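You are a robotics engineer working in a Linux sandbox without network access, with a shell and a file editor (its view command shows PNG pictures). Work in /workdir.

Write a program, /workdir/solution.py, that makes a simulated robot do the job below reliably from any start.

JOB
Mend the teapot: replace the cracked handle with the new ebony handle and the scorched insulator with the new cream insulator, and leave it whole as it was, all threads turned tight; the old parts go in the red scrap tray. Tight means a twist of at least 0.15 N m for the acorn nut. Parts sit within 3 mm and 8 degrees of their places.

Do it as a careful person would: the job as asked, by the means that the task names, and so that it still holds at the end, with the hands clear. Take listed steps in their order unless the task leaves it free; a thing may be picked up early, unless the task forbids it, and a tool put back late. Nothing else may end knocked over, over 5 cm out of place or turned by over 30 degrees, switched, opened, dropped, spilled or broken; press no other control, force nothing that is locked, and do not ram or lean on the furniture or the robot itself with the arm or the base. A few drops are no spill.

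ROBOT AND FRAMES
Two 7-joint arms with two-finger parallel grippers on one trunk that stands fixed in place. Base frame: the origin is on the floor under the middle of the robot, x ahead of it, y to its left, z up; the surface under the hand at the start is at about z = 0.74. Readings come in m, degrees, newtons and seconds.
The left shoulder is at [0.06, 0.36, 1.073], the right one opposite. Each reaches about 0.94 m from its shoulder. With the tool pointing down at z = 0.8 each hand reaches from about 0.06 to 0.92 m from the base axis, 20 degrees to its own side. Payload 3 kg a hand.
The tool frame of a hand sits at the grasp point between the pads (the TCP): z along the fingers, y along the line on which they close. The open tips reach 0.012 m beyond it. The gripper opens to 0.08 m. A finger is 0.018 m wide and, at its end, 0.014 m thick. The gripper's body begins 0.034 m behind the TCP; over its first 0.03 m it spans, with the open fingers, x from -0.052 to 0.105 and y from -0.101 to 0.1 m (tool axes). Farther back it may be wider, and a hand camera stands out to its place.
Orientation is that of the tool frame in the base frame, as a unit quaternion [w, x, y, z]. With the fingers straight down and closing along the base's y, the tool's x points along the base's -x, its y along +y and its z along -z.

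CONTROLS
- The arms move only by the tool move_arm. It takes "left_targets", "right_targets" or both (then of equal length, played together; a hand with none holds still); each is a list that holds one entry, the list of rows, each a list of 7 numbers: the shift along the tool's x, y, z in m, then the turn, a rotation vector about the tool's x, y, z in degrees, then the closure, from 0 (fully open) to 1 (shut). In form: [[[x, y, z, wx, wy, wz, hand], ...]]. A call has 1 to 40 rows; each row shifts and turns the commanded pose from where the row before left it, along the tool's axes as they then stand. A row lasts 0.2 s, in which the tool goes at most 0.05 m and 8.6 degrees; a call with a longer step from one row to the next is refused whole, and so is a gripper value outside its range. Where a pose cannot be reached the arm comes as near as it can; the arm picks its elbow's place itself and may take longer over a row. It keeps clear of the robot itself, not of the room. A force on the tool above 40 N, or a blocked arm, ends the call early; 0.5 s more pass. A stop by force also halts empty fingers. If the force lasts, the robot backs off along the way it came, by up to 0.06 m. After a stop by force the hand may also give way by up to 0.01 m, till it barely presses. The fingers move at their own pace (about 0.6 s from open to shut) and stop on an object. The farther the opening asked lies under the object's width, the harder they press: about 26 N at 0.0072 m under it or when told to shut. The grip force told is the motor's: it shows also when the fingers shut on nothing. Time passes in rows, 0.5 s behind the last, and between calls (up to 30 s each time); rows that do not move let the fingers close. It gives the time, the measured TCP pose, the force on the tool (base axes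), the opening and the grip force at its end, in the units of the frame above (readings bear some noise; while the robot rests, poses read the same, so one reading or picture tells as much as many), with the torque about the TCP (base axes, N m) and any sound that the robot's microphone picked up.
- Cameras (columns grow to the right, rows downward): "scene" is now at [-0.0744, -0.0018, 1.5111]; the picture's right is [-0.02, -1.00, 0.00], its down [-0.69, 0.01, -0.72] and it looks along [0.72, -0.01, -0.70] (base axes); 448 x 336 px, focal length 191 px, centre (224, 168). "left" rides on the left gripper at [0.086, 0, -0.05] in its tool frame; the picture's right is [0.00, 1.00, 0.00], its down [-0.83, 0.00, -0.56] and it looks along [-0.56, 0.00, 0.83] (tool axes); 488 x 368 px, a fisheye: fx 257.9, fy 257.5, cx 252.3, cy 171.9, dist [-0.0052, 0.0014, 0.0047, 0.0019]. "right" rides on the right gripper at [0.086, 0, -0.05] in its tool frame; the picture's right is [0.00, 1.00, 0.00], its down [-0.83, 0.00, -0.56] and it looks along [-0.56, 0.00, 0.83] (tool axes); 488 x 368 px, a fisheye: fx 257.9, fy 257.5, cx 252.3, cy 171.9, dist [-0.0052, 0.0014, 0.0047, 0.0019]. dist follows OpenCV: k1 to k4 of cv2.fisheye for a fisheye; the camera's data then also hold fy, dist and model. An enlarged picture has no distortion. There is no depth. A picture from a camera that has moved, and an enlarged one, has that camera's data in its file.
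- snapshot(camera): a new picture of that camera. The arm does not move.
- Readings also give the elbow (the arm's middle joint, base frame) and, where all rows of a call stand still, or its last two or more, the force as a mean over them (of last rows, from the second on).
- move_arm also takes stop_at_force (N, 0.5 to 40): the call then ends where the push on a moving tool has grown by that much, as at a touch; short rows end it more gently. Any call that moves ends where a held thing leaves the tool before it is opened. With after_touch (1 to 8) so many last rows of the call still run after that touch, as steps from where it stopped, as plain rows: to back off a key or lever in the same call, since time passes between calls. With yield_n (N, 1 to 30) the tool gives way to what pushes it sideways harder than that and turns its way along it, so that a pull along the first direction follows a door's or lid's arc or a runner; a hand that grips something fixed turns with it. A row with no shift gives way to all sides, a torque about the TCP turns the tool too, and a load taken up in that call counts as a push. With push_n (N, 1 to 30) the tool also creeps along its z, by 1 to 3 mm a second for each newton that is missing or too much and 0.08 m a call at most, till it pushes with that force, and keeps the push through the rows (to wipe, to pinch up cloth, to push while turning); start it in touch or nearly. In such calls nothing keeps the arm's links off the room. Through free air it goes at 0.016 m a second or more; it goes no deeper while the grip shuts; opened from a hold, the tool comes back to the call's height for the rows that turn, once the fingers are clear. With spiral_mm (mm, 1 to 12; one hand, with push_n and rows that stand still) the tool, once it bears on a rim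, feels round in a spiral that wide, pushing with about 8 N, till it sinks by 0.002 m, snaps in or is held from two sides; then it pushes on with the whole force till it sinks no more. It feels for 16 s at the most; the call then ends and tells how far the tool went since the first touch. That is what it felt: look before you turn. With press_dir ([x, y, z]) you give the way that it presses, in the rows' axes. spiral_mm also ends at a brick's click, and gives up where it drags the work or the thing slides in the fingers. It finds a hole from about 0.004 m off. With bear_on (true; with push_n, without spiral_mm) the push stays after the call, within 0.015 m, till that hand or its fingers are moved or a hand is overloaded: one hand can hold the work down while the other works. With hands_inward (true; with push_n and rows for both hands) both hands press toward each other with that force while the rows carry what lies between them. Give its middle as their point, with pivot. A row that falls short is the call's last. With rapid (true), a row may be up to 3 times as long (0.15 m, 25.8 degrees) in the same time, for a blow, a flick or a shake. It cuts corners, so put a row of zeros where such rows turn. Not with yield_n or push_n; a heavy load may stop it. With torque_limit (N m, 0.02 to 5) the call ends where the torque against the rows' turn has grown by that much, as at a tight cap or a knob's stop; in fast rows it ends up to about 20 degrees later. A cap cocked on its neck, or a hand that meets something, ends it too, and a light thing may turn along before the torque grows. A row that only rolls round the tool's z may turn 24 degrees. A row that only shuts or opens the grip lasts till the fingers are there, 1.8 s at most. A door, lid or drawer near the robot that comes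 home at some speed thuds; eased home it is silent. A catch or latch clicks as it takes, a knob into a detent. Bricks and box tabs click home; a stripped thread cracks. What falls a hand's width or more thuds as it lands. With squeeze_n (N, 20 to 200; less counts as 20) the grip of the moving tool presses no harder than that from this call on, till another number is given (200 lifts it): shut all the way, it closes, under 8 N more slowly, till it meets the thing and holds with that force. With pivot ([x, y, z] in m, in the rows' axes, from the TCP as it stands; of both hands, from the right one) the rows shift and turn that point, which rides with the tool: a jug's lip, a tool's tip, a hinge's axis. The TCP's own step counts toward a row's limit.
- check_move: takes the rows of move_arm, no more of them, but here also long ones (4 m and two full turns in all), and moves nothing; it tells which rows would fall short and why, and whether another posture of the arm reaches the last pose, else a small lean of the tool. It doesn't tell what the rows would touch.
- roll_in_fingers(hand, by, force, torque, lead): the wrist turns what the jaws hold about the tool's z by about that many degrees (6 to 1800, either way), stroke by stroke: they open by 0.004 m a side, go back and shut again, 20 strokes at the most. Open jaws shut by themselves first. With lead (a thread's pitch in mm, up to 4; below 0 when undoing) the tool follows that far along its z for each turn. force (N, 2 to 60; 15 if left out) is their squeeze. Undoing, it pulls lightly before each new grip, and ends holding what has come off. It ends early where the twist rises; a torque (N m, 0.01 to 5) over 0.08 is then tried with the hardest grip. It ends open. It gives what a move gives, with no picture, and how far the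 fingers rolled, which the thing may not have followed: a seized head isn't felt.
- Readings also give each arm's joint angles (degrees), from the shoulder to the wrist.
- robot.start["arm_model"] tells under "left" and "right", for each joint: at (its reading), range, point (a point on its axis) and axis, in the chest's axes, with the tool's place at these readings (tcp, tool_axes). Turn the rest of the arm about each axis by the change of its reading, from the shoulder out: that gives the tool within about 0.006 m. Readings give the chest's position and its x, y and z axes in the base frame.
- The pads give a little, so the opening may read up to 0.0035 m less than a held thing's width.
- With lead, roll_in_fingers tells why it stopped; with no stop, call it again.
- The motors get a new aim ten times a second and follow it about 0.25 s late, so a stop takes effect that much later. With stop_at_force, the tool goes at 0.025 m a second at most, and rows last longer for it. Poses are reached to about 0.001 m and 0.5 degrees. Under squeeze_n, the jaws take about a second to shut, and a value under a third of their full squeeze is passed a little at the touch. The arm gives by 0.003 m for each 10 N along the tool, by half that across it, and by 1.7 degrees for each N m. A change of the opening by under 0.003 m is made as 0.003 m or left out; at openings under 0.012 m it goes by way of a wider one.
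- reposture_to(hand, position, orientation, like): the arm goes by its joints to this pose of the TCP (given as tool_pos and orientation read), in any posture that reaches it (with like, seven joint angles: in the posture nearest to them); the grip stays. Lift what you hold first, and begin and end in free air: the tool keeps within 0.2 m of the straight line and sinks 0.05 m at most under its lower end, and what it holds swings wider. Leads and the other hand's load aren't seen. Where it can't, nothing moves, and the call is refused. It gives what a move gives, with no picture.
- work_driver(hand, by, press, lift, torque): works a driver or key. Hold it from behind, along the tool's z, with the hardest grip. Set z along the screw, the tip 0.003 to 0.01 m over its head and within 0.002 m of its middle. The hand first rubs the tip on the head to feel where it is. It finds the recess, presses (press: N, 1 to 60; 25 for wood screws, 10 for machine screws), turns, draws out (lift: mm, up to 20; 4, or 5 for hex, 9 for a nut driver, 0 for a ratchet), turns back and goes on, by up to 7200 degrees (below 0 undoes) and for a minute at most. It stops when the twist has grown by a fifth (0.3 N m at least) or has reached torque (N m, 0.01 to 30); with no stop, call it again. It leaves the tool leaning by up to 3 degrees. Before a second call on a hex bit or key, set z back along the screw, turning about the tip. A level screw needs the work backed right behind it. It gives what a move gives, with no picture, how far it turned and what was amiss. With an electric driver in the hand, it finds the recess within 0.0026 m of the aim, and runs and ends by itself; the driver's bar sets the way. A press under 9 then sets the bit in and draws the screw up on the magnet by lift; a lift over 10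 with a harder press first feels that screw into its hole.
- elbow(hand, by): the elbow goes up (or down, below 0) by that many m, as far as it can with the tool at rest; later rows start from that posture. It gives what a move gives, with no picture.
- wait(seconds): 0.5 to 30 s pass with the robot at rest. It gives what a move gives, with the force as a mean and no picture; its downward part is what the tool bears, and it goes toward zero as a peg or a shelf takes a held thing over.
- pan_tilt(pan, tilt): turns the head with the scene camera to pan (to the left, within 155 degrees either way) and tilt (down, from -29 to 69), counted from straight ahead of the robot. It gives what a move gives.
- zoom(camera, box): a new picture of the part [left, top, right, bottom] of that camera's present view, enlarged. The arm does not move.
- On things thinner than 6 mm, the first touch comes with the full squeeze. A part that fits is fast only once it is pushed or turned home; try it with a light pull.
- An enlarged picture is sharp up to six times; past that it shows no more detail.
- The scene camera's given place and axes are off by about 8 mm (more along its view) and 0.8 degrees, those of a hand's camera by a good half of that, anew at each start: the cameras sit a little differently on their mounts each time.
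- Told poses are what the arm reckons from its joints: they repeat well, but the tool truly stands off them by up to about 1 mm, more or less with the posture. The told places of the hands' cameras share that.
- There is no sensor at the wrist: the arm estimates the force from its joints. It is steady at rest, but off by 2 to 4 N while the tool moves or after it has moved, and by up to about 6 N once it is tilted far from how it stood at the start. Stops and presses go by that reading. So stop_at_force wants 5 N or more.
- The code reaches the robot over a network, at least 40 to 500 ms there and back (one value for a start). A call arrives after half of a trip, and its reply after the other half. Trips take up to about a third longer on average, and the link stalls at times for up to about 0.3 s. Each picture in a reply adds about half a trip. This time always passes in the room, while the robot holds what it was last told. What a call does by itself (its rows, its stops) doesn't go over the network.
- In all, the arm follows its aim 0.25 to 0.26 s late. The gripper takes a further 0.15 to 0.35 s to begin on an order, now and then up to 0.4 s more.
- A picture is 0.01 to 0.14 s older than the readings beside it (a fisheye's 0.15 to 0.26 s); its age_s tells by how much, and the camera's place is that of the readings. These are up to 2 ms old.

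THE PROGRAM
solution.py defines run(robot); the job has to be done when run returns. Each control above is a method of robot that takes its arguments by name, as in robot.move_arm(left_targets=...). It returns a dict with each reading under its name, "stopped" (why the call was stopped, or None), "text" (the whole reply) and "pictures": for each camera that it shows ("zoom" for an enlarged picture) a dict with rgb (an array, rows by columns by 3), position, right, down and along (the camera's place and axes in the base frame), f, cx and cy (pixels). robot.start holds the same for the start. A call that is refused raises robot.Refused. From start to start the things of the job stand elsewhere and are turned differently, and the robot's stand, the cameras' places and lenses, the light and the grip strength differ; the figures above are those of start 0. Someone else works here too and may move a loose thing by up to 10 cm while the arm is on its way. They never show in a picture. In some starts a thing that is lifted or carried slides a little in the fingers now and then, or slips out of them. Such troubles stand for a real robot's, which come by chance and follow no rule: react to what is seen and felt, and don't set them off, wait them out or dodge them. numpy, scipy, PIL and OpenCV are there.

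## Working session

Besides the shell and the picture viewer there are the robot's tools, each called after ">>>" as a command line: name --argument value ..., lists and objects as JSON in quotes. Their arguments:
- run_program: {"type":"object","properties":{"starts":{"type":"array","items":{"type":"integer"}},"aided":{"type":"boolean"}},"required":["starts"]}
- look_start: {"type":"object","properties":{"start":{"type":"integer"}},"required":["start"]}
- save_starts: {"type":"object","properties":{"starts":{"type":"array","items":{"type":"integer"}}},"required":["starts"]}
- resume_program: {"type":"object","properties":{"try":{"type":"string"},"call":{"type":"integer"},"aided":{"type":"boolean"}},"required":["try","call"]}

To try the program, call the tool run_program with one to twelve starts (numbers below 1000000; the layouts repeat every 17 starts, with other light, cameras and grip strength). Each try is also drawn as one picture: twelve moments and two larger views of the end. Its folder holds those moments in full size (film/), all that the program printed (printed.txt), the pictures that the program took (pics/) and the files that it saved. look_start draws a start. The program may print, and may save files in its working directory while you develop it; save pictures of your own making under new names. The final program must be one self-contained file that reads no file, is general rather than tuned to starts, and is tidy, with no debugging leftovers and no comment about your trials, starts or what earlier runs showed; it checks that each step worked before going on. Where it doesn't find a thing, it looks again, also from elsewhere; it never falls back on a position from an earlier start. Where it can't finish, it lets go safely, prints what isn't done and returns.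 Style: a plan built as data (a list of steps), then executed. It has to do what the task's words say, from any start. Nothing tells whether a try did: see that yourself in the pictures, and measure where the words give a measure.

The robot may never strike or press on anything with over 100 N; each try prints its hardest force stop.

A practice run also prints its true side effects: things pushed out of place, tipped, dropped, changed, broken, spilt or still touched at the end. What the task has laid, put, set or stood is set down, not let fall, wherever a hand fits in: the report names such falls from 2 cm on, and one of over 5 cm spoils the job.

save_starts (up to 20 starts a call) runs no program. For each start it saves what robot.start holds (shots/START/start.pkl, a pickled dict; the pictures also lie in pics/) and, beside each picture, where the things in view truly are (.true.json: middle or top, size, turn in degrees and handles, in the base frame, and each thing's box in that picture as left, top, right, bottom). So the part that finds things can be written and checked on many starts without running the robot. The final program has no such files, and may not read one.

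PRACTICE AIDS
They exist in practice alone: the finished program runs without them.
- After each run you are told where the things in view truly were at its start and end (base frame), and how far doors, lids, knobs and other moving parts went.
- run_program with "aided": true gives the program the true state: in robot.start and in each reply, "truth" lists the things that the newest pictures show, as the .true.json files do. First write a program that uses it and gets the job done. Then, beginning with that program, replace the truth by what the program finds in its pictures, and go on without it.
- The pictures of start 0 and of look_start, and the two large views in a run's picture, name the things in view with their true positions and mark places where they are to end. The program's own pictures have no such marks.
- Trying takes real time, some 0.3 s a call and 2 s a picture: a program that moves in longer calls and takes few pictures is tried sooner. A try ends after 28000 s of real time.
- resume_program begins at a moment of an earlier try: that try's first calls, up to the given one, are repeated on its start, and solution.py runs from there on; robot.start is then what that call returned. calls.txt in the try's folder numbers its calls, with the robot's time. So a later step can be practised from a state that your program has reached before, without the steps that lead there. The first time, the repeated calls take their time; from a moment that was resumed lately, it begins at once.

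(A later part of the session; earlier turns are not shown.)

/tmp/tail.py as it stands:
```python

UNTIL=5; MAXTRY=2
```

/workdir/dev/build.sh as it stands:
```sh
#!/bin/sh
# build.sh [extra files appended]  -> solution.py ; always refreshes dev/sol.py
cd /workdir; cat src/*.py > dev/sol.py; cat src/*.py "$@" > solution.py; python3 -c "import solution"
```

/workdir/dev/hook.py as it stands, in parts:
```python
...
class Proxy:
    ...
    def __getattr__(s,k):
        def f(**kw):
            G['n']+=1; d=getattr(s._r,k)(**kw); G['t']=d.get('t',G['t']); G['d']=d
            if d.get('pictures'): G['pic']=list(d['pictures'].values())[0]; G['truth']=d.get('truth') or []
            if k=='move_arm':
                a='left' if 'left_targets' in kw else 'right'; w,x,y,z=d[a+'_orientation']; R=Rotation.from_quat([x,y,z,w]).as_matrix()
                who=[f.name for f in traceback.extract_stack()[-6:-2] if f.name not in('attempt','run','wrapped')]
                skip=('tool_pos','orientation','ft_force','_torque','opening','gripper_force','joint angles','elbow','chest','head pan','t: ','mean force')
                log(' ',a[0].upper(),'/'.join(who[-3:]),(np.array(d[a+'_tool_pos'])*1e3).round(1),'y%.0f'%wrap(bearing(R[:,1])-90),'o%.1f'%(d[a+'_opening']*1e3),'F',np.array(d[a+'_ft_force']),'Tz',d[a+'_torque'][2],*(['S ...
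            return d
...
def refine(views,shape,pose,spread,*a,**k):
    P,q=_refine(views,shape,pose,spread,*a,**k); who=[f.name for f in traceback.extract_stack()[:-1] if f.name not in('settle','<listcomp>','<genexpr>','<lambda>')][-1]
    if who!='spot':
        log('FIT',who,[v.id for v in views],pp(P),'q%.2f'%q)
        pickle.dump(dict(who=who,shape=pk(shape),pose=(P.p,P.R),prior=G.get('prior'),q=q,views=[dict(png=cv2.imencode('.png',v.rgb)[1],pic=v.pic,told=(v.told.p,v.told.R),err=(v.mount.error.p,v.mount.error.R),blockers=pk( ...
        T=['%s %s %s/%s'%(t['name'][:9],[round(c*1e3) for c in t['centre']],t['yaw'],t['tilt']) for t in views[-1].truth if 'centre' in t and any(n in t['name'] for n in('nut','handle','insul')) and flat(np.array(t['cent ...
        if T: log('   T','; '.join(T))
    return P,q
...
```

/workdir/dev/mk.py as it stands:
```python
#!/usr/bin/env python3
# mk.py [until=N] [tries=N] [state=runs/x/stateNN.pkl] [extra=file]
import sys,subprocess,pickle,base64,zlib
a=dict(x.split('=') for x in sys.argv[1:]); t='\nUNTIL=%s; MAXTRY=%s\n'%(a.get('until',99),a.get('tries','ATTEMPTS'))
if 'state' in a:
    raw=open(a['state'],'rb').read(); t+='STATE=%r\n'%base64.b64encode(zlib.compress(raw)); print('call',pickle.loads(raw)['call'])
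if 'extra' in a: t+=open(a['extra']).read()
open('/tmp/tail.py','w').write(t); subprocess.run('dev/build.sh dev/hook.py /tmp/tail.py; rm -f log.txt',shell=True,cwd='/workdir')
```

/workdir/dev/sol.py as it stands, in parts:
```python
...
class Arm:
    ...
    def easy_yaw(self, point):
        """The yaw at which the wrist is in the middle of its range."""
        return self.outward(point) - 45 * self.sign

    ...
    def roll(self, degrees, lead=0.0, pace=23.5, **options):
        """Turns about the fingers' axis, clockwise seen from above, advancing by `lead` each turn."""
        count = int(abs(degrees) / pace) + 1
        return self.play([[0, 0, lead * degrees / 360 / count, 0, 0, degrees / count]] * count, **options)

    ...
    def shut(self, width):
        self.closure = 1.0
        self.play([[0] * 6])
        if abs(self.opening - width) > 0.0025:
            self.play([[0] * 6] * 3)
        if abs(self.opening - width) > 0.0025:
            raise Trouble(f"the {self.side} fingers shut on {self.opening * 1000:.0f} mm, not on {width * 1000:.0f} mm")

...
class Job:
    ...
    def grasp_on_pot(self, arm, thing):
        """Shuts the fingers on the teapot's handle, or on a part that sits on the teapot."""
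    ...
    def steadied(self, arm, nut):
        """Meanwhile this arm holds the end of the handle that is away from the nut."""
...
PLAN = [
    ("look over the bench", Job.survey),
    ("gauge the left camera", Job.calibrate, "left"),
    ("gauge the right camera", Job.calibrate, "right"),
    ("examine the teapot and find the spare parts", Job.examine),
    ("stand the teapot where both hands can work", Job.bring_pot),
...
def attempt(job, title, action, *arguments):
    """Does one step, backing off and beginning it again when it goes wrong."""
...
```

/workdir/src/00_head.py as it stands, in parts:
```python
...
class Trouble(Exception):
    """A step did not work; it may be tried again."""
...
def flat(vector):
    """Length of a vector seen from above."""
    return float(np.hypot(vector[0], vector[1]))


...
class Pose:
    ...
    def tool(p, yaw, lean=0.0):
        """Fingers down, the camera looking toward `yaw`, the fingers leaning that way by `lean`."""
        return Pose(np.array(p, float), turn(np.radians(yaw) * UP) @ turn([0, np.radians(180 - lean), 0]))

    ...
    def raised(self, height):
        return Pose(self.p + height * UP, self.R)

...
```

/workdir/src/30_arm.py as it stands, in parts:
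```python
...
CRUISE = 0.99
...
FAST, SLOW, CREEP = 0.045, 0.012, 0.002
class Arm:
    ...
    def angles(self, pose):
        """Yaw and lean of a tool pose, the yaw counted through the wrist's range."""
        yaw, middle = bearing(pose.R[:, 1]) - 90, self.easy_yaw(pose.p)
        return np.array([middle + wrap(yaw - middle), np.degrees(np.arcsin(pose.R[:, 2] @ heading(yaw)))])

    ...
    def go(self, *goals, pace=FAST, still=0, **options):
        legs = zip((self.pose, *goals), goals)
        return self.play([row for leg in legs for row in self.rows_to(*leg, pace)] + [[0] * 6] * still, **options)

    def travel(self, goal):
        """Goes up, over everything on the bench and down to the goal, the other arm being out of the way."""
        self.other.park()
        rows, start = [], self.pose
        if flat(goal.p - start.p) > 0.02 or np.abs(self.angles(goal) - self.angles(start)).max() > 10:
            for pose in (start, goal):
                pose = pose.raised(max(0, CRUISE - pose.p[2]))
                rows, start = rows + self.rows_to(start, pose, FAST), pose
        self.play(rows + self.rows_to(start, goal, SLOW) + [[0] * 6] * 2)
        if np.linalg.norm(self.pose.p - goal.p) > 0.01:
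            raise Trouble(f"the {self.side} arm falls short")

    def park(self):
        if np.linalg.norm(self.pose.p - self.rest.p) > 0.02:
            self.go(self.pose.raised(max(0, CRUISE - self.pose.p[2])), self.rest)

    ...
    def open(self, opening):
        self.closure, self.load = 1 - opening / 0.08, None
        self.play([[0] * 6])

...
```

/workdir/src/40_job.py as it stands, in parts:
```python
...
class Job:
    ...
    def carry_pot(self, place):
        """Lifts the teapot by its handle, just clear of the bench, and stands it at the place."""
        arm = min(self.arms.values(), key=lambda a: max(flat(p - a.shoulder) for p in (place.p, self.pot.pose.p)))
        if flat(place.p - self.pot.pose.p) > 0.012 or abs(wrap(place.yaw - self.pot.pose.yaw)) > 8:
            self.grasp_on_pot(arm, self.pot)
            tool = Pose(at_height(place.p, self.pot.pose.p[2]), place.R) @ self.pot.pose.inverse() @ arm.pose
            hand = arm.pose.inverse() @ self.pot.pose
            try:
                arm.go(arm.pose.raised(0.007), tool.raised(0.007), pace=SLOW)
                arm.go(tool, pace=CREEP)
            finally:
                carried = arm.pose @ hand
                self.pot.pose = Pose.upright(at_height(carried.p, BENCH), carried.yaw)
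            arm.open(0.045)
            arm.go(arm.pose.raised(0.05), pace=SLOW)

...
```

```bash
cd /workdir; cut -c1-220 runs/016_start0/log.txt; tail -3 runs/016_start0/calls.txt | cut -c1-200
```

```text
  0     0 ===== 0 look over the bench
  1     3   L overview/park/go [ 410.7  579.  1120.6] y0 o80.0 F [ 1.4 -1.1  0.8] Tz 0.12
  2     6   R overview/park/go [ 409.9 -579.7 1120.4] y0 o80.0 F [-0.2  0.5  1.3] Tz 0.0
  7     7 SPOT teapot [2, 3, 4] [663.   97.2 740. ] yaw 38.1
  7     7 SPOT scrap tray [2, 3, 4] [ 750.4 -133.3  740. ] yaw 86.4
  7     7 SPOT ebony handle [2, 3, 4] [821.4 378.  740. ] yaw 81.5
  7     7 SPOT new insulator [2, 3, 4] [862.5 277.4 740. ] yaw 0.0
  7     7 ===== 1 gauge the left camera
  8    16   L calibrate/find/travel [ 626.2  113.1 1079.2] y-24 o80.0 F [ 1.1  1.7 -0.6] Tz -0.08
  9    16 SPOT teapot [5] [644.7  89.2 740. ] yaw 38.0
 10    20   L calibrate/go [645.4  90.  955. ] y20 o80.0 F [1.8 1.  0.1] Tz -0.1
 12    24   L calibrate/go [643.7  88.6 955.3] y-70 o80.0 F [ 0.9 -0.6  0.2] Tz 0.02
 14    28   L calibrate/go [644.7  89.9 954.8] y-160 o80.0 F [ 1.4  0.3 -1. ] Tz -0.18
 15    28 FIT calibrate [5] [644.7  89.2 746.8] yaw 38.0 q0.90
 15    28    T cream ins [615, 64, 873] -142.0/0; acorn nut [684, 118, 906] -142.0/0; acorn nut [615, 64, 906] -142.0/0; cracked h [649, 91, 887] -142.0/0; scorched  [684, 118, 873] -142.0/0
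 15    28 FIT calibrate [6] [645.9  87.3 747.6] yaw 37.9 q0.77
 15    28    T cream ins [615, 64, 873] -142.0/0; acorn nut [684, 118, 906] -142.0/0; acorn nut [615, 64, 906] -142.0/0; cracked h [649, 91, 887] -142.0/0; scorched  [684, 118, 873] -142.0/0
 15    28 FIT calibrate [7] [645.1  94.4 747. ] yaw 38.3 q0.86
 15    28    T cream ins [615, 64, 873] -142.0/0; acorn nut [684, 118, 906] -142.0/0; acorn nut [615, 64, 906] -142.0/0; cracked h [649, 91, 887] -142.0/0; scorched  [684, 118, 873] -142.0/0
 15    28 FIT calibrate [8] [652.5  95.4 747.4] yaw 37.9 q0.75
 15    28    T cream ins [615, 64, 873] -142.0/0; acorn nut [684, 118, 906] -142.0/0; acorn nut [615, 64, 906] -142.0/0; cracked h [649, 91, 887] -142.0/0; scorched  [684, 118, 873] -142.0/0
 15    28 FIT calibrate [5, 6, 7, 8] [649.2  91.3 740. ] yaw 38.0 q0.85
 15    28    T cream ins [615, 64, 873] -142.0/0; acorn nut [684, 118, 906] -142.0/0; acorn nut [615, 64, 906] -142.0/0; cracked h [649, 91, 887] -142.0/0; scorched  [684, 118, 873] -142.0/0
 15    28 ===== 2 gauge the right camera
 16    34   L travel/park/go [ 410.8  580.4 1118.3] y0 o80.0 F [ 3.  -1.4 -0.2] Tz 0.08
 17    38   R calibrate/find/travel [ 619.7   66.3 1071.1] y37 o80.0 F [0.7 1.4 1.8] Tz -0.13
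 18    38 SPOT teapot [9] [647.5  90.9 740. ] yaw 38.4
 19    42   R calibrate/go [647.3  90.5 955.8] y-7 o80.0 F [-0.5  1.5  1.9] Tz 0.01
 21    46   R calibrate/go [647.5  90.8 954.5] y82 o80.0 F [0.  0.9 0.7] Tz 0.22
 23    50   R calibrate/go [647.   91.3 954.5] y173 o80.0 F [-0.9 -0.1  1.2] Tz -0.03
 24    50 FIT calibrate [9] [647.5  90.9 742.7] yaw 38.4 q0.84
 24    50    T cream ins [615, 64, 873] -142.0/0; acorn nut [684, 118, 906] -142.0/0; acorn nut [615, 64, 906] -142.0/0; cracked h [649, 91, 887] -142.0/0; scorched  [684, 118, 873] -142.0/0
 24    50 FIT calibrate [10] [647.   91.9 743. ] yaw 38.3 q0.85
 24    50    T cream ins [615, 64, 873] -142.0/0; acorn nut [684, 118, 906] -142.0/0; acorn nut [615, 64, 906] -142.0/0; cracked h [649, 91, 887] -142.0/0; scorched  [684, 118, 873] -142.0/0
 24    50 FIT calibrate [11] [648.9  88.9 742.8] yaw 38.5 q0.83
 24    50    T cream ins [615, 64, 873] -142.0/0; acorn nut [684, 118, 906] -142.0/0; acorn nut [615, 64, 906] -142.0/0; cracked h [649, 91, 887] -142.0/0; scorched  [684, 118, 873] -142.0/0
 24    50 FIT calibrate [12] [651.7  90.6 742.8] yaw 38.2 q0.82
 24    50    T cream ins [615, 64, 873] -142.0/0; acorn nut [684, 118, 906] -142.0/0; acorn nut [615, 64, 906] -142.0/0; cracked h [649, 91, 887] -142.0/0; scorched  [684, 118, 873] -142.0/0
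 24    50 FIT calibrate [9, 10, 11, 12] [649.4  91.2 740. ] yaw 38.3 q0.84
 24    50    T cream ins [615, 64, 873] -142.0/0; acorn nut [684, 118, 906] -142.0/0; acorn nut [615, 64, 906] -142.0/0; cracked h [649, 91, 887] -142.0/0; scorched  [684, 118, 873] -142.0/0
 24    50 ===== 3 examine the teapot and find the spare parts
 24    50 ===== 4 stand the teapot where both hands can work
 25    56   R travel/park/go [ 411.3 -583.1 1112.5] y0 o80.0 F [ 0.  -0.7  0.7] Tz 0.15
 26    61   L grasp_on_pot/sight_pot/travel [646.   91.4 945.2] y-12 o56.0 F [ 1.6 -0.1  0.6] Tz 0.16
 28    64   L grasp_on_pot/sight_pot/go [650.2  91.  948.6] y-92 o56.0 F [ 0.7  0.8 -0.5] Tz -0.12
 29    64 FIT sight_pot [13, 14] [649.3  91.5 740. ] yaw 38.0 q0.86
 29    64    T cream ins [615, 64, 873] -142.0/0; acorn nut [684, 118, 906] -142.0/0; acorn nut [615, 64, 906] -142.0/0; cracked h [649, 91, 887] -142.0/0; scorched  [684, 118, 873] -142.0/0
 30    67   L carry_pot/grasp_on_pot/go [648.8  91.2 948.7] y-142 o56.0 F [1.  0.6 1.1] Tz -0.12
 31    68   L grasp_on_pot/grasp/go [648.7  91.5 906.8] y-142 o44.0 F [ 1.7 -0.8  1.9] Tz 0.0
 32    70   L grasp_on_pot/grasp/go [649.   91.1 889.3] y-142 o44.0 F [ 1.  -0.5  0. ] Tz -0.01
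 33    71   L grasp_on_pot/grasp/shut [649.1  91.4 889.4] y-142 o21.5 F [ 0.7 -0.1 -0.1] Tz 0.0
 34    74   L bring_pot/carry_pot/go [640.6  80.  895.8] y-91 o21.5 F [ 0.4  0.5 -6.6] Tz -0.11
 35    75   L bring_pot/carry_pot/go [639.7  79.9 889.9] y-90 o21.5 F [-0.2  1.1 -6.4] Tz 0.07
 36    76   L bring_pot/carry_pot/open [639.9  79.5 890. ] y-90 o44.5 F [0.5 0.6 0.8] Tz 0.05
 37    78   L bring_pot/carry_pot/go [639.9  80.2 939.7] y-90 o44.5 F [ 1.  -0.1 -0.9] Tz -0.23
35 75.0 s move_arm
36 76.3 s move_arm
37 78.0 s move_arm
```

```bash
cd /workdir && cat > dev/ed.py <<'E'
def ed(f,*pairs):
    f='/workdir/'+f; s=open(f).read()
    for a,b in zip(pairs[::2],pairs[1::2]):
        assert s.count(a)==1,(f,s.count(a),a[:70]); s=s.replace(a,b)
    open(f,'w').write(s)
def fn(f,name,new):
    "replace a def (method or function) by name; new='' deletes it"
    import re
    f='/workdir/'+f; s=open(f).read(); m=list(re.finditer(r'^( *)def %s\('%name,s,re.M)); assert len(m)==1,(name,len(m)); m=m[0]; ind=len(m.group(1))
    e=re.compile(r'\n+(?= {0,%d}[^ \n])|\n*\Z'%ind).search(s,m.end())
    open(f,'w').write(s[:m.start()]+(new.strip('\n')+s[e.start():] if new else s[e.end():]))
E
PYTHONPATH=dev python3 - <<'E'
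from ed import *
fn('src/30_arm.py','travel','''
    def travel(self, goal):
        """Goes up, over everything on the bench and down to the goal, the other arm being out of the way."""
        self.other.park()
        if flat(goal.p - self.pose.p) > 0.02 or np.abs(self.angles(goal) - self.angles(self.pose)).max() > 10:
            self.go(*(pose.raised(max(0, CRUISE - pose.p[2])) for pose in (self.pose, goal)))
        self.go(goal, pace=SLOW, still=2)
        if np.linalg.norm(self.pose.p - goal.p) > 0.01:
            raise Trouble(f"the {self.side} arm falls short")
''')
ed('src/40_job.py',"arm.go(tool, pace=CREEP)","arm.go(tool.raised(-0.002), pace=CREEP)")
ed('dev/hook.py',"    if who!='spot':","    if who!='spot' and not(who=='calibrate' and len(views)==1):",
"T=['%s %s %s/%s'%(t['name'][:9],[round(c*1e3) for c in t['centre']],t['yaw'],t['tilt'])","T=['%s %d,%d,%d %d/%d'%(t['name'][:5],*[round(c*1e3) for c in t['centre']],t['yaw'],t['tilt'])",
"'/'.join(who[-3:])","'/'.join(who[-2:])")
E
dev/mk.py tries=1
```

```text
(no output)
```

>>> run_program --starts '[0,7,13]' --aided true

```text
start 0: the program ran to its end; ended at 922 s after 493 calls; force stops 0; side effects: none; picture: runs/017_start0/film.png
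truly, at the start (base frame, m): silver teapot middle [0.669, 0.107, 0.822], turned -142.0 degrees; cream insulator middle [0.845, 0.268, 0.745], turned 77.0 degrees; cream insulator middle [0.615, 0.064, 0.873], turned -142.0 degrees; ebony handle middle [0.802, 0.366, 0.748], turned 82.0 degrees; acorn nut middle [0.684, 0.118, 0.906], turned -142.0 degrees; acorn nut middle [0.615, 0.064, 0.906], turned -142.0 degrees; cracked handle middle [0.649, 0.091, 0.887], turned -142.0 degrees; scorched insulator middle [0.684, 0.118, 0.873], turned -142.0 degrees; pot scrap top [0.75, -0.14, 0.744], turned -93.0 degrees; red scrap tray middle [0.75, -0.14, 0.752], turned -93.0 degrees
truly, at the end (base frame, m): silver teapot middle [0.642, 0.104, 0.822], turned -87.0 degrees; cream insulator middle [0.642, 0.122, 0.873], turned 74.0 degrees; cream insulator middle [0.645, 0.034, 0.873], turned -84.0 degrees; ebony handle middle [0.642, 0.079, 0.887], turned -86.0 degrees; acorn nut middle [0.641, 0.122, 0.906], turned 160.0 degrees; acorn nut middle [0.645, 0.034, 0.906], turned -8.0 degrees; cracked handle middle [0.763, -0.139, 0.752], turned -91.0 degrees; scorched insulator middle [0.724, -0.169, 0.749], turned -93.0 degrees; pot scrap top [0.75, -0.14, 0.744], turned -93.0 degrees; red scrap tray middle [0.75, -0.14, 0.752], turned -93.0 degrees; teapot leaflet middle [1.024, 0.149, 0.873], turned -95.0 degrees; drip pan middle [0.585, 0.72, 0.745], turned -90.0 degrees
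left nut: 0.20 N m
turn the right nut on tight: the right nut does not come tight
FAILED 12 turn the right nut on tight
wall 2441 cpu 13

start 7: the program ran to its end; ended at 774 s after 377 calls; force stops 0; side effects: none; picture: runs/017_start7/film.png
truly, at the start (base frame, m): silver teapot middle [0.621, 0.145, 0.822], turned -99.0 degrees; cream insulator middle [0.565, 0.326, 0.745], turned 73.0 degrees; cream insulator middle [0.61, 0.077, 0.873], turned -99.0 degrees; ebony handle middle [0.453, 0.275, 0.748], turned 10.0 degrees; acorn nut middle [0.624, 0.163, 0.906], turned -99.0 degrees; acorn nut middle [0.61, 0.077, 0.906], turned -99.0 degrees; cracked handle middle [0.617, 0.12, 0.887], turned -99.0 degrees; pot scrap top [0.6, -0.14, 0.744], turned -93.0 degrees; red scrap tray middle [0.6, -0.14, 0.752], turned -93.0 degrees
truly, at the end (base frame, m): silver teapot middle [0.61, 0.137, 0.822], turned -95.0 degrees; cream insulator middle [0.613, 0.156, 0.873], turned 106.0 degrees; cream insulator middle [0.604, 0.069, 0.873], turned -96.0 degrees; ebony handle middle [0.608, 0.113, 0.887], turned -94.0 degrees; acorn nut middle [0.612, 0.156, 0.906], turned 151.0 degrees; acorn nut middle [0.462, 0.001, 0.751], turned -136.0 degrees; cracked handle middle [0.615, -0.141, 0.752], turned -94.0 degrees; scorched insulator middle [0.574, -0.166, 0.749], turned 98.0 degrees; pot scrap top [0.6, -0.14, 0.744], turned -93.0 degrees; red scrap tray middle [0.6, -0.14, 0.752], turned -93.0 degrees; drip pan middle [0.435, 0.72, 0.745], turned -90.0 degrees; candle cup middle [0.525, 0.73, 0.758], turned -90.0 degrees; teapot leaflet middle [0.835, 0.076, 0.873], turned -94.0 degrees; gilt nozzle middle [0.61, 0.73, 0.751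], turned -90.0 degrees; drip pan middle [0.435, 0.81, 0.745], turned -90.0 degrees; candle cup middle [0.525, 0.805, 0.758], turned -90.0 degrees
left nut: 0.21 N m
turn the right nut on tight: the right nut is no longer where it was seen
FAILED 12 turn the right nut on tight
wall 1743 cpu 13

start 13: the program ran to its end; ended at 863 s after 465 calls; force stops 0; side effects: none; picture: runs/017_start13/film.png
truly, at the start (base frame, m): silver teapot middle [0.497, 0.067, 0.822], turned -54.0 degrees; cream insulator middle [0.645, 0.093, 0.745], turned 41.0 degrees; cream insulator middle [0.538, 0.011, 0.873], turned -54.0 degrees; ebony handle middle [0.449, 0.303, 0.748], turned 7.0 degrees; acorn nut middle [0.486, 0.082, 0.906], turned -54.0 degrees; acorn nut middle [0.538, 0.011, 0.906], turned -54.0 degrees; cracked handle middle [0.512, 0.046, 0.887], turned -54.0 degrees; scorched insulator middle [0.486, 0.082, 0.873], turned -54.0 degrees; pot scrap top [0.6, -0.24, 0.744], turned -93.0 degrees; red scrap tray middle [0.6, -0.24, 0.752], turned -93.0 degrees
truly, at the end (base frame, m): silver teapot middle [0.496, 0.066, 0.822], turned -54.0 degrees; cream insulator middle [0.485, 0.082, 0.873], turned -139.0 degrees; cream insulator middle [0.537, 0.01, 0.873], turned -54.0 degrees; ebony handle middle [0.512, 0.045, 0.887], turned -54.0 degrees; acorn nut middle [0.486, 0.082, 0.906], turned -130.0 degrees; acorn nut middle [0.537, 0.01, 0.906], turned 120.0 degrees; cracked handle middle [0.612, -0.241, 0.752], turned -93.0 degrees; scorched insulator middle [0.572, -0.269, 0.749], turned -93.0 degrees; pot scrap top [0.6, -0.24, 0.744], turned -93.0 degrees; drip pan middle [0.435, 0.62, 0.745], turned -90.0 degrees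; candle cup middle [0.525, 0.63, 0.758], turned -90.0 degrees; drip pan middle [0.435, 0.71, 0.745], turned -90.0 degrees; candle cup middle [0.525, 0.705, 0.758], turned -90.0 degrees; gilt nozzle middle [0.61, 0.63, 0.751], turned -90.0 degrees; gilt nozzle middle [0.61, 0.705, 0.751], turned -90.0 degrees; red candle middle [0.695, 0.65, 0.785], turned -90.0 degrees
left nut: 0.22 N m
right nut: 0.28 N m
wall 1987 cpu 14
```

```bash
cd /workdir; grep -h -E "=====|TROUBLE" runs/017_start*/log.txt | cut -c1-200
```

```text
  0     0 ===== 0 look over the bench
  7     7 ===== 1 gauge the left camera
 16    28 ===== 2 gauge the right camera
 26    50 ===== 3 examine the teapot and find the spare parts
 26    50 ===== 4 stand the teapot where both hands can work
 40    81 ===== 5 take off the left nut
102   213 ===== 6 take off the right nut
164   348 ===== 7 lay the cracked handle in the tray
186   387 ===== 8 lay the scorched insulator in the tray
208   426 ===== 9 fit the new insulator
231   470 ===== 10 fit the ebony handle
256   515 ===== 11 turn the left nut on tight
353   693 ===== 12 turn the right nut on tight
489   913 TROUBLE the right nut does not come tight
  0     0 ===== 0 look over the bench
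  7     7 ===== 1 gauge the left camera
 16    27 ===== 2 gauge the right camera
 26    49 ===== 3 examine the teapot and find the spare parts
 35    62 ===== 4 stand the teapot where both hands can work
 49    90 ===== 5 take off the left nut
111   217 ===== 6 take off the right nut
172   347 ===== 7 lay the cracked handle in the tray
194   385 ===== 8 lay the scorched insulator in the tray
216   422 ===== 9 fit the new insulator
239   470 ===== 10 fit the ebony handle
261   506 ===== 11 turn the left nut on tight
371   684 ===== 12 turn the right nut on tight
451   836 ===== 13 stand the teapot back in its place
464   859 ===== 14 clear the hands
  0     0 ===== 0 look over the bench
  7     8 ===== 1 gauge the left camera
 16    31 ===== 2 gauge the right camera
 26    55 ===== 3 examine the teapot and find the spare parts
 26    55 ===== 4 stand the teapot where both hands can work
 40    88 ===== 5 take off the left nut
102   230 ===== 6 take off the right nut
164   371 ===== 7 lay the cracked handle in the tray
188   416 ===== 8 lay the scorched insulator in the tray
210   460 ===== 9 fit the new insulator
233   505 ===== 10 fit the ebony handle
255   545 ===== 11 turn the left nut on tight
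369   754 ===== 12 turn the right nut on tight
376   769 TROUBLE the right nut is no longer where it was seen
```

```bash
cd /workdir && cp -r src /tmp/src_v1; awk '$1>=256 && $1<=353' runs/017_start0/log.txt | grep -v -E "spin/open|spin/shut" | sed -E 's/ +/ /g' | cut -c1-190
```

```text
256 515 L fit/go [641.3 76.5 925.6] y-85 o35.5 F [ 1.7 1.5 -0.6] Tz -0.26
256 515 ===== 11 turn the left nut on tight
257 519 L travel/go [560.1 360.7 989.4] y0 o35.5 F [ 1.3 1. -1.4] Tz 0.02
258 521 L travel/go [561.5 359.7 989.1] y0 o35.5 F [ 0.2 1.4 -0.7] Tz -0.1
259 521 SPOT left nut [43] [599.4 361.5 740. ] yaw 0.0
260 522 L travel/go [599.5 361.4 990.9] y0 o55.5 F [ 0.8 1.7 -0.3] Tz -0.14
261 526 L travel/go [599.9 362.3 798.5] y0 o55.5 F [1.4 0.3 0.8] Tz -0.13
262 526 FIT pick [44] [601.4 360. 740. ] yaw 0.2 q0.44
262 526 T acorn 602,360,751 -9/0
263 528 L grasp/go [601.6 360.1 772.7] y0 o43.5 F [0.8 1.1 0.2] Tz 0.01
264 530 L grasp/go [601. 359.6 754.9] y0 o43.5 F [ 1.2 0.7 -0.4] Tz 0.03
265 531 L grasp/shut [601. 359.5 754.8] y0 o24.0 F [ 1.3 0.7 -0.3] Tz 0.01
266 532 L pick/go [600.9 359.9 774.3] y0 o24.0 F [ 2.2 1.4 -1.1] Tz -0.08
267 535 L travel/go [636.3 121. 991.5] y45 o24.0 F [ 0.4 1.6 -1. ] Tz -0.12
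268 537 L travel/go [636.9 122.5 949.4] y46 o24.0 F [0.5 1.7 0.5] Tz -0.08
270 541 L sight_pot/go [636.4 121.8 949.5] y-35 o24.0 F [ 1. 0.2 -1.1] Tz -0.06
271 541 FIT sight_pot [45, 46] [642.4 77.2 739.6] yaw 95.0 q0.78
271 541 T cream 638,121,873 76/0; cream 646,35,873 -83/0; ebony 642,77,887 -85/0; acorn 638,121,946 -44/1
272 541 FIT check_load [47] [637.7 120.7 934.8] yaw -34.9 q0.82
272 541 T cream 638,121,873 76/0; ebony 642,77,887 -85/0; acorn 638,121,946 -44/1
273 544 L put_on/go [638.1 121.3 938.4] y5 o23.5 F [2.2 0.2 0.2] Tz -0.04
274 545 L put_on/go [638.6 121.4 926.5] y5 o23.5 F [ 2.2 1.1 -0.6] Tz -0.01
275 546 L put_on/go [637.9 121.6 920.4] y5 o23.5 F [ 1.4 1.2 -0.2] Tz -0.04
276 548 L lower/go [637.5 121.5 915.2] y5 o23.5 F [ 1.5 1.4 -4.7] Tz 0.0 STOP stopped in row 4 (left hand): the force on the tool changed by as much as was asked; the commanded pose now lies
277 551 L put_on_nut/roll [637.9 121.4 915.2] y147 o23.5 F [ 2.2 1.3 -3.7] Tz -0.09
279 555 L spin/roll [638.4 120.5 916.6] y78 o34.5 F [0.3 0.5 0.1] Tz -0.14
280 556 L spin/go [637.6 121.8 914.6] y78 o34.5 F [0.6 1.4 1.3] Tz -0.07
282 561 L spin/roll [638.4 122. 913.4] y147 o23.5 F [-0.3 0.8 0.3] Tz -0.2
284 565 L spin/roll [638.6 122.4 913.9] y78 o34.5 F [ 3. -0.1 -0.4] Tz -0.19
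285 566 L spin/go [638.3 120.8 912.7] y78 o34.5 F [ 2.9 0.3 -1. ] Tz -0.11
287 571 L spin/roll [638.4 120.6 911.8] y147 o23.5 F [ 2.2 1.7 -0.2] Tz -0.1
289 576 L spin/roll [638.1 121.3 911. ] y77 o34.5 F [ 1.4 1.5 -0.6] Tz -0.19
290 577 L spin/go [638.1 121. 913.3] y77 o34.5 F [ 1.2 1.3 -0.4] Tz -0.34
292 582 L spin/roll [638.2 121.5 912.4] y147 o23.5 F [ 0.3 1.4 -0.4] Tz -0.09
294 586 L spin/roll [638. 120.8 911.7] y78 o34.5 F [0.9 0.4 0.3] Tz -0.17
296 591 L spin/roll [638. 120.9 910.7] y147 o23.5 F [ 1.2 0.6 -0.1] Tz -0.02
298 595 L spin/roll [637.9 121.4 910.8] y72 o34.5 F [ 1.8 1.2 -0.9] Tz -0.09
299 596 L spin/go [638.7 120.8 910.7] y71 o34.5 F [ 0.7 0.3 -0.4] Tz -0.03
301 600 L spin/roll [639.4 121. 910.3] y153 o23.5 F [0.9 2. 0.4] Tz -0.22
302 605 R steadied/go [652.4 -40. 915.6] y95 o47.8 F [1.4 0.3 0.7] Tz 0.23
303 610 R steadied/go [647.7 14.3 884.1] y95 o47.8 F [ 1.2 -0.2 0.9] Tz 0.13
304 611 R steadied/shut [647. 14.7 884.1] y95 o22.0 F [ 2.9 -0.7 0.5] Tz 0.25
306 616 L spin/roll [638.8 120.4 910.2] y78 o34.5 F [1. 0.7 0.2] Tz -0.15
308 625 L spin/roll [639.3 121. 909.5] y147 o23.5 F [ 2.2 3.6 -1.6] Tz -0.12
310 629 L spin/roll [638.9 120.9 909.8] y78 o34.5 F [0.7 0. 0.6] Tz 0.01
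312 637 L spin/roll [639.3 121. 909.2] y148 o23.5 F [0.9 1.7 0. ] Tz 0.15
314 641 L spin/roll [638.6 120.9 909.4] y75 o34.5 F [1.3 1.4 1. ] Tz -0.08
316 645 L spin/roll [638.9 121.2 909.6] y41 o23.5 F [ 2.1 0.1 -0.3] Tz -0.1 STOP stopped in row 4 (left hand): the torque grew by the amount asked; the commanded pose is now the measured one
317 646 L measure_twist/open [639. 121.1 909.6] y42 o34.5 F [ 2.6 0.9 -0.6] Tz -0.05
318 646 L measure_twist/roll [639. 121.2 909.3] y50 o34.5 F [ 2. 0.6 -1.2] Tz -0.01
319 648 L measure_twist/roll [638.7 120.2 910.2] y46 o34.5 F [ 0.4 0.8 -0.8] Tz 0.01
320 649 L measure_twist/shut [638.7 121.3 909.9] y46 o23.5 F [ 0.9 0.5 -0.7] Tz 0.02
321 650 L measure_twist/roll [638.6 121.3 909.9] y43 o23.5 F [ 0.2 0.3 -1.2] Tz 0.14
323 652 L spin/roll [639. 121. 909.7] y58 o34.5 F [1.2 0.1 0.7] Tz 0.0
325 656 L spin/roll [638.4 121.1 909.6] y24 o23.5 F [ 0.7 1.4 -1.4] Tz -0.11 STOP stopped in row 4 (left hand): the torque grew by the amount asked; the commanded pose is now the measured on
326 657 L measure_twist/open [638.4 121.1 909.7] y24 o34.5 F [ 0.8 0.9 -1.2] Tz 0.0
327 658 L measure_twist/roll [638.5 121.3 909.5] y32 o34.5 F [0.4 0.6 0.1] Tz -0.04
328 658 L measure_twist/roll [638.4 121. 909.8] y28 o34.5 F [ 0.8 1.7 -0.5] Tz -0.02
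329 660 L measure_twist/shut [638.5 121.1 909.7] y28 o23.5 F [ 1.2 1.5 -0.4] Tz -0.02
330 661 L measure_twist/roll [638.3 121.1 909.7] y25 o23.5 F [-0.5 2.4 0.3] Tz 0.03
332 663 L spin/roll [638.5 121.3 909.4] y41 o34.5 F [ 0.7 1.6 -0.3] Tz 0.07
334 667 L spin/roll [639.1 122. 909.5] y-56 o23.5 F [0.1 1.1 0.5] Tz -0.24 STOP stopped in row 9 (left hand): the torque grew by the amount asked; the commanded pose is now the measured one
335 669 L measure_twist/open [639.1 122.1 909.5] y-55 o34.5 F [0.2 0.6 0.4] Tz -0.11
336 670 L measure_twist/roll [639.1 122.3 909.2] y-47 o34.5 F [0.5 0.5 0. ] Tz -0.17
337 670 L measure_twist/roll [639.2 122.1 909.7] y-52 o34.5 F [0.8 0.7 0.7] Tz -0.12
338 672 L measure_twist/shut [639.1 122.1 909.5] y-52 o23.5 F [0.3 0.6 0.7] Tz -0.16
339 673 L measure_twist/roll [639.1 122.2 909.5] y-54 o23.5 F [0.8 0.2 0.6] Tz 0.03
341 675 L spin/roll [639. 122.4 909.7] y23 o34.5 F [ 0.2 1.8 -0.1] Tz -0.12
342 676 L spin/go [638.9 121.5 908.5] y23 o34.5 F [0.4 2.8 0.2] Tz -0.05
344 679 L spin/roll [638.8 121.4 908.7] y14 o23.5 F [1.9 2.5 0.1] Tz -0.08 STOP stopped in row 3 (left hand): the torque grew by the amount asked; the commanded pose is now the measured one
345 680 L measure_twist/open [638.9 121.4 908.7] y14 o34.5 F [ 2.3 2.8 -0.1] Tz -0.15
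346 681 L measure_twist/roll [639. 121.6 908.5] y22 o34.5 F [ 0.4 1.9 -0.4] Tz -0.07
347 682 L measure_twist/roll [639. 121.4 908.6] y18 o34.5 F [ 1.1 1.3 -0.4] Tz -0.08
348 683 L measure_twist/shut [639. 121.4 908.6] y18 o23.5 F [ 0.9 1.2 -0.1] Tz -0.09
349 684 L measure_twist/roll [639.2 121.6 908.6] y15 o23.5 F [ 2.3 0.6 -0.3] Tz 0.11
350 685 L put_on_nut/open [639.2 121.6 908.6] y15 o40.5 F [ 1.8 1. -0.3] Tz -0.1
351 686 R steadied/open [646.4 15.3 883.9] y94 o45.0 F [2.1 0.6 0.8] Tz 0.04
352 691 R steadied/go [ 407.9 -580.1 1120.2] y-0 o45.0 F [-0.2 1.2 2.2] Tz 0.01
353 693 L put_on_nut/go [639. 121.1 938.3] y15 o40.5 F [ 1.6 0.8 -0.2] Tz -0.31
353 693 ===== 12 turn the right nut on tight
```

```bash
cd /workdir && awk '$1>=398 && $1<=440' runs/017_start0/log.txt | sed -E 's/ +/ /g' | cut -c1-130
```

```text
398 772 R spin/shut [646.1 34.6 911.1] y-136 o23.5 F [ 1.4 -3.3 1.9] Tz -0.02
399 776 R spin/roll [645.3 35.8 910.3] y-66 o23.5 F [ 1.1 -0.3 1.7] Tz 0.05
400 777 R spin/open [645.3 35.8 910.3] y-66 o34.5 F [ 0.8 -0.6 1.7] Tz 0.06
401 780 R spin/roll [645.6 35.3 910.1] y-135 o34.5 F [0. 0.5 1.2] Tz 0.17
402 781 R spin/go [645.9 35.2 911.2] y-136 o34.5 F [0.1 0.5 2.1] Tz 0.19
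403 783 R spin/shut [646.1 34.7 911.1] y-136 o23.5 F [0.5 0.6 1.5] Tz 0.21
404 786 R spin/roll [646.2 34.4 910.5] y-66 o23.5 F [-2. -3.9 4.9] Tz 0.16
405 787 R spin/open [645.9 34.9 910. ] y-66 o34.5 F [ 1.4 -1.4 1.7] Tz 0.05
406 790 R spin/roll [645.1 35.3 910.1] y147 o34.5 F [-0.9 1.1 2.8] Tz 0.11
407 791 R spin/shut [645.5 35. 910. ] y146 o23.5 F [-0.1 0.4 2.7] Tz 0.17
408 793 R spin/roll [645.7 34.3 909.4] y11 o23.5 F [-0.9 -1.5 4.2] Tz 0.15
409 798 L steadied/go [633.7 196.1 913.1] y-86 o48.5 F [0.5 1.5 1. ] Tz -0.1
410 801 L steadied/go [636.9 142.7 884.2] y-86 o48.5 F [3. 2.5 0.1] Tz -0.46
411 804 L steadied/shut [637.3 142.7 884.2] y-86 o21.5 F [ 2.6 4.5 -0.2] Tz -0.48
412 805 R spin/open [645.6 34.5 909.3] y11 o34.5 F [-0.7 1.7 3.7] Tz 0.06
413 808 R spin/roll [645.3 35. 908.9] y-136 o34.5 F [ 0.1 -0.3 2.9] Tz 0.05
414 809 R spin/shut [645.7 34.7 908.8] y-136 o23.8 F [ 1.1 -0.7 2.9] Tz 0.05
415 817 R spin/roll [645.5 34.7 908.4] y-66 o23.5 F [-1.3 -1.1 1.3] Tz 0.03
416 819 R spin/open [645.4 35.3 908.9] y-66 o34.5 F [-1.6 -0.5 2.5] Tz 0.01
417 822 R spin/roll [645.2 35.4 908.5] y-136 o34.5 F [1. 1. 2.8] Tz -0.02
418 824 R spin/shut [645.5 34.9 908.8] y-136 o23.5 F [ 0.8 -1.3 4. ] Tz -0.04
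419 826 R spin/roll [646. 34.5 908.7] y155 o23.5 F [0.4 1.6 0.9] Tz 0.17 STOP stopped in row 7 (right hand): the torque grew by th
420 828 R measure_twist/open [645.9 34.6 908.7] y155 o34.5 F [-0.1 2.2 0.7] Tz 0.17
421 829 R measure_twist/roll [646. 34.6 909.1] y163 o34.5 F [0.5 0.6 1.4] Tz 0.08
422 830 R measure_twist/roll [646.1 34.5 908.6] y159 o34.5 F [0.2 0.9 3.4] Tz 0.15
423 831 R measure_twist/shut [646.1 34.5 908.8] y159 o23.5 F [0.1 1. 3.3] Tz 0.13
424 832 R measure_twist/roll [646.2 34.4 908.8] y156 o23.5 F [ 0. -1.5 2.2] Tz 0.16
425 833 R spin/open [646.2 34.5 908.8] y156 o34.5 F [-0.3 -1. 2.2] Tz 0.14
426 834 R spin/roll [646.2 34.6 909. ] y-136 o34.5 F [ 0. -0.9 2.8] Tz 0.12
427 836 R spin/shut [645.7 35.2 908.8] y-136 o23.5 F [-2.8 1.4 1.4] Tz 0.13
428 843 R spin/roll [645.6 34.5 908.2] y-48 o23.5 F [-0.5 0.5 2.8] Tz 0.05 STOP stopped in row 24 (right hand): the torque grew by
429 844 R measure_twist/open [645.6 34.5 908.3] y-47 o34.5 F [-1. 1.2 3.5] Tz 0.15
430 845 R measure_twist/roll [645.8 34. 908.4] y-39 o34.5 F [-0.7 -0.3 2.2] Tz 0.17
431 846 R measure_twist/roll [645.4 34.6 908.2] y-43 o34.5 F [-0.5 -0.6 2.1] Tz 0.19
432 847 R measure_twist/shut [645.5 34.4 908.3] y-43 o23.5 F [-0.6 -1. 2.3] Tz 0.18
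433 848 R measure_twist/roll [645.6 34.3 908.3] y-46 o23.5 F [-1.9 -0.2 2.5] Tz 0.25
434 849 R spin/open [645.6 34.3 908.3] y-46 o34.5 F [-2. 0.1 2.1] Tz 0.15
435 852 R spin/roll [645.5 34.2 907.9] y-164 o34.5 F [-0.5 -0.8 1.5] Tz 0.03
436 853 R spin/shut [645.6 34.2 908. ] y-164 o24.0 F [-0.3 0.1 0.9] Tz 0.05
437 854 R spin/roll [645.3 34.4 908.1] y-175 o23.5 F [-1.3 0.7 2.9] Tz 0.06 STOP stopped in row 3 (right hand): the torque grew by
438 856 R measure_twist/open [645.3 34.3 908.1] y-176 o34.5 F [-0.4 1.3 2.4] Tz 0.0
439 856 R measure_twist/roll [645.3 34.4 908.2] y-167 o34.5 F [ 1.2 -0.8 2.6] Tz 0.03
440 857 R measure_twist/roll [645.3 34.5 908.1] y-172 o34.5 F [0.9 0.5 2.3] Tz 0.01
```

```bash
cd /workdir && cat > dev/logp.py <<'E'
import re,sys,numpy as np
def parse(f):
    R=[]
    for l in open(f):
        m=re.match(r' *(\d+) +(\d+) +([LR]) (\S+) \[(.*?)\] y(\S+) o(\S+) F \[(.*?)\] Tz (\S+)(.*)',l)
        if m: R.append(dict(n=int(m[1]),t=int(m[2]),arm=m[3],who=m[4],p=np.array(m[5].split(),float),yaw=float(m[6]),o=float(m[7]),F=np.array(m[8].split(),float),T=float(m[9]),rest=m[10],step=step))
        elif '=====' in l: step=int(l.split()[3])
    return R
if __name__=='__main__':
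  for f in sys.argv[1:]:
    R=parse(f)
    for step,arm in ((11,'L'),(12,'R')):
        S=[r for r in R if r['step']==step and r['arm']==arm]; tot=0; out=[]
        for a,b in zip(S,S[1:]):
            if 'lower' in b['who']: out.append('touch %.1f'%b['p'][2])
            if 'roll' in b['who'] and b['o']<26:
                tot+=(a['yaw']-b['yaw']+5)%360-5
                if 'measure' in b['who']: out.append('%d:%.2f(%.1f/%.1f)'%(tot,b['T']-a['T'],a['o'],b['o']))
        print(f[5:16],arm,*out)
E
python3 dev/logp.py runs/017*/log.txt; grep -h -A1 -E "FIT (lift_off|check_load|pick)" runs/017_start7/log.txt | grep -v '^--' | sed -E 's/ +/ /g' | cut -c1-150; grep -E "lower" runs/017_start7/log.txt | sed -E 's/ +/ /g'| cut -c1-100
```

```text
017_start0/ L touch 915.2 2275:0.12(23.5/23.5) 2312:0.05(23.5/23.5) 2411:0.19(23.5/23.5) 2423:0.20(23.5/23.5)
017_start0/ R touch 917.6 touch 917.5 touch 915.2 2018:0.03(23.5/23.5) 2293:0.07(23.5/23.5) 2306:0.15(23.5/23.5) 2374:0.07(23.5/23.5) 2392:0.07(23.5/23.5) 2417:0.01(23.5/23.5) 2425:0.05(24.3/24.0) 2459:0.14(23.5/23.5)
017_start13 L touch 918.8 touch 915.7 1669:-0.12(23.5/23.5) 1727:0.05(23.5/23.5) 2321:0.17(23.5/23.5) 2329:0.13(23.5/23.5) 2338:0.22(23.5/23.5)
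017_start13 R touch 916.1 1829:0.12(24.1/24.1) 2293:0.28(23.5/23.5)
017_start7/ L touch 912.2 2214:0.03(23.5/23.3) 2365:0.13(23.5/23.3) 2369:0.17(24.1/24.0) 2390:0.16(23.5/23.3) 2396:0.01(24.1/24.0) 2416:0.21(23.5/23.3)
017_start7/ R
 94 211 FIT lift_off [17] [608.1 110.5 741. ] yaw 88.0 q0.76
 94 211 T cream 608,68,873 -92/0; acorn 611,156,914 58/0; acorn 608,68,906 -92/0; crack 609,112,887 -92/0; scorc 611,156,873 -92/0
 96 213 FIT lift_off [18] [608.1 110.7 740.9] yaw 88.0 q0.81
 96 213 T cream 608,68,873 -92/0; acorn 611,156,918 58/0; acorn 608,68,906 -92/0; crack 609,112,887 -92/0; scorc 611,156,873 -92/0
156 349 FIT lift_off [21] [608.5 112.4 740.3] yaw 87.5 q0.82
156 349 T cream 606,69,873 -93/0; acorn 607,68,913 50/0; crack 608,112,887 -92/0; scorc 610,156,873 -92/0
158 351 FIT lift_off [22] [608.2 112.6 740.5] yaw 87.5 q0.84
158 351 T cream 606,69,873 -93/0; acorn 606,68,917 50/1; crack 608,112,887 -92/0; scorc 610,156,873 -92/0
175 390 FIT lift_off [25] [608.7 111.9 740.4] yaw 87.7 q0.87
175 390 T cream 607,69,873 -93/0; crack 609,112,887 -92/0
177 392 FIT lift_off [26] [608.4 111.7 740.4] yaw 87.7 q0.86
177 392 T cream 607,69,873 -93/0; crack 609,112,890 -92/0
199 435 FIT lift_off [30] [608.3 112.1 740.2] yaw 88.3 q0.73
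199 435 T cream 607,69,873 -93/0; scorc 611,156,874 -92/0
201 437 FIT lift_off [31] [608.1 112.1 740. ] yaw 88.4 q0.74
201 437 T cream 607,69,873 -93/0; scorc 611,156,878 -92/0
217 475 FIT pick [34] [564.6 324.1 740. ] yaw -24.0 q0.65
217 475 T cream 565,326,745 73/0
227 491 FIT check_load [37] [612. 154.8 935.9] yaw -42.5 q0.78
227 491 T cream 611,158,942 69/0
239 516 FIT pick [39] [452.5 273.6 740. ] yaw 9.5 q0.98
239 516 T ebony 453,275,748 10/0
249 532 FIT check_load [42] [607.9 111.7 936.2] yaw -42.4 q0.96
249 532 T cream 611,157,873 109/0; cream 607,69,873 -93/0; ebony 608,113,944 -42/0
261 557 FIT pick [44] [479.4 379.8 740. ] yaw 2.8 q0.48
261 557 T acorn 479,381,751 -19/0
271 573 FIT check_load [47] [611.3 154.5 935.6] yaw -42.6 q0.73
271 573 T cream 611,157,873 109/0; ebony 608,112,887 -93/0; acorn 612,155,949 -65/1
376 769 FIT pick [49] [462.2 2. 740. ] yaw 41.9 q0.32
376 769 T acorn 462,1,751 -136/0
100 226 L lower/go [479.8 379.7 753.8] y3 o24.1 F [ 0.8 -0.8 1.4] Tz 0.15 STOP stopped in row 7 (lef
162 367 R lower/go [461.3 0.6 754.4] y42 o23.3 F [-0.4 1.4 2.2] Tz 0.22 STOP stopped in row 8 (right
184 411 R lower/go [ 615.2 -141.6 762. ] y86 o21.3 F [0.1 0.1 1.5] Tz 0.05 STOP stopped in row 8 (ri
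185 412 R lower/go [ 614.7 -141.2 762.1] y86 o21.3 F [-0.8 0.4 2.6] Tz 0.09 STOP stopped in row 3 (r
186 414 R lower/go [ 615.1 -141.2 762.1] y86 o21.3 F [-0.5 0.6 3.3] Tz 0.16 STOP stopped in row 3 (r
208 457 R lower/go [ 573.5 -165.9 758.3] y-3 o20.2 F [-1.1 1.7 2. ] Tz 0.2 STOP stopped in row 7 (ri
231 502 L lower/go [609.8 155.3 881.4] y-3 o20.1 F [-1.5 0.4 3.3] Tz 0.15
253 542 L lower/go [607.7 110.3 893.8] y-93 o21.4 F [-0.5 1.6 0. ] Tz 0.03 STOP stopped in row 15 (l
275 581 L lower/go [608.7 155.7 912.2] y-3 o24.0 F [ 0. -0.1 1. ] Tz 0.27 STOP stopped in row 5 (lef
```

```bash
cd /workdir && awk '$1>=261 && $1<=276' runs/017_start7/log.txt | grep -v " T " | sed -E 's/ +/ /g' | cut -c1-90; cat > /tmp/x.py <<'E'
def experiment(job):
    for step in PLAN[:5]: attempt(job,*step)
    side='left' if job.home.yaw>70 else 'right'; arm=job.arms[side]; nut=job.things[side+' nut']
    job.grasp_on_pot(arm,nut)
    def yaw():
        T=job.robot.snapshot(camera=side)['truth']; n=min([t for t in T if 'nut' in t['name']],key=lambda t:flat(t['centre']-arm.pose.p)); h=[t for t in T if 'cracked' in t['name']]
        return (-(n['yaw']-(h[0]['yaw'] if h else -90))+20)%360-20
    O=lambda: G['d'][arm.other.side+'_torque'][2]
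    with job.steadied(arm.other,nut):
        arm.open(.034); arm.roll(arm.angles(arm.pose)[0]-arm.easy_yaw(arm.pose.p)-150); y0=arm.angles(arm.pose)[0]; print(side)
        for k in range(10):
            t0=arm.twist; arm.shut(.024); t1=arm.twist; o1=arm.opening; gf=G['d'][side+'_gripper_force']
            arm.roll(3); t2=arm.twist
            arm.roll(27,pace=14); t3=arm.twist; o3=arm.opening
            arm.open(.034); t4=arm.twist
            print('%3.0f nut %3.0f shut %+.2f step %+.2f release %+.2f o %.1f %.1f gf %.0f'%(y0-arm.angles(arm.pose)[0],yaw(),t1-t0,t2-t1,t3-t4,o1*1e3,o3*1e3,gf),file=open('x.txt','a'))
E
dev/mk.py extra=/tmp/x.py
```

```text
261 557 FIT pick [44] [479.4 379.8 740. ] yaw 2.8 q0.48
262 559 L grasp/go [478.9 379.8 772.4] y3 o44.4 F [-1. -0.1 -0.9] Tz 0.05
263 561 L grasp/go [479. 380.6 753.7] y3 o44.4 F [-1. 0.7 -0.4] Tz 0.04
264 563 L grasp/shut [479. 380.6 753.8] y3 o24.1 F [-1.1 0.7 0. ] Tz 0.04
265 564 L pick/go [479.8 380.2 773.7] y3 o24.1 F [ 0.1 1.3 -1.7] Tz -0.05
266 567 L travel/go [610.6 153.9 991.4] y37 o24.1 F [-0.5 0.2 -1.2] Tz -0.11
267 569 L travel/go [609.5 156. 949.2] y37 o24.1 F [-1. 0.1 -0.6] Tz 0.0
269 573 L sight_pot/go [610.6 155. 949. ] y-43 o24.1 F [-0.4 1.2 -0.4] Tz -0.11
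270 573 FIT sight_pot [45, 46] [606.8 111.7 738.2] yaw 87.0 q0.83
271 573 FIT check_load [47] [611.3 154.5 935.6] yaw -42.6 q0.73
272 576 L put_on/go [608.4 155.4 936.1] y-4 o24.1 F [ 0.2 -1.1 0.4] Tz 0.23
273 578 L put_on/go [608.9 156.5 923.2] y-3 o24.1 F [-0.1 -0.7 0.1] Tz 0.21
274 579 L put_on/go [608.7 155.1 918.7] y-3 o24.1 F [ 0.4 -0.2 -0.4] Tz 0.21
275 581 L lower/go [608.7 155.7 912.2] y-3 o24.0 F [ 0. -0.1 1. ] Tz 0.27 STOP stopped in 
276 584 L put_on_nut/roll [608.6 155.5 911.8] y150 o24.0 F [0. 1. 0.4] Tz 0.12
```

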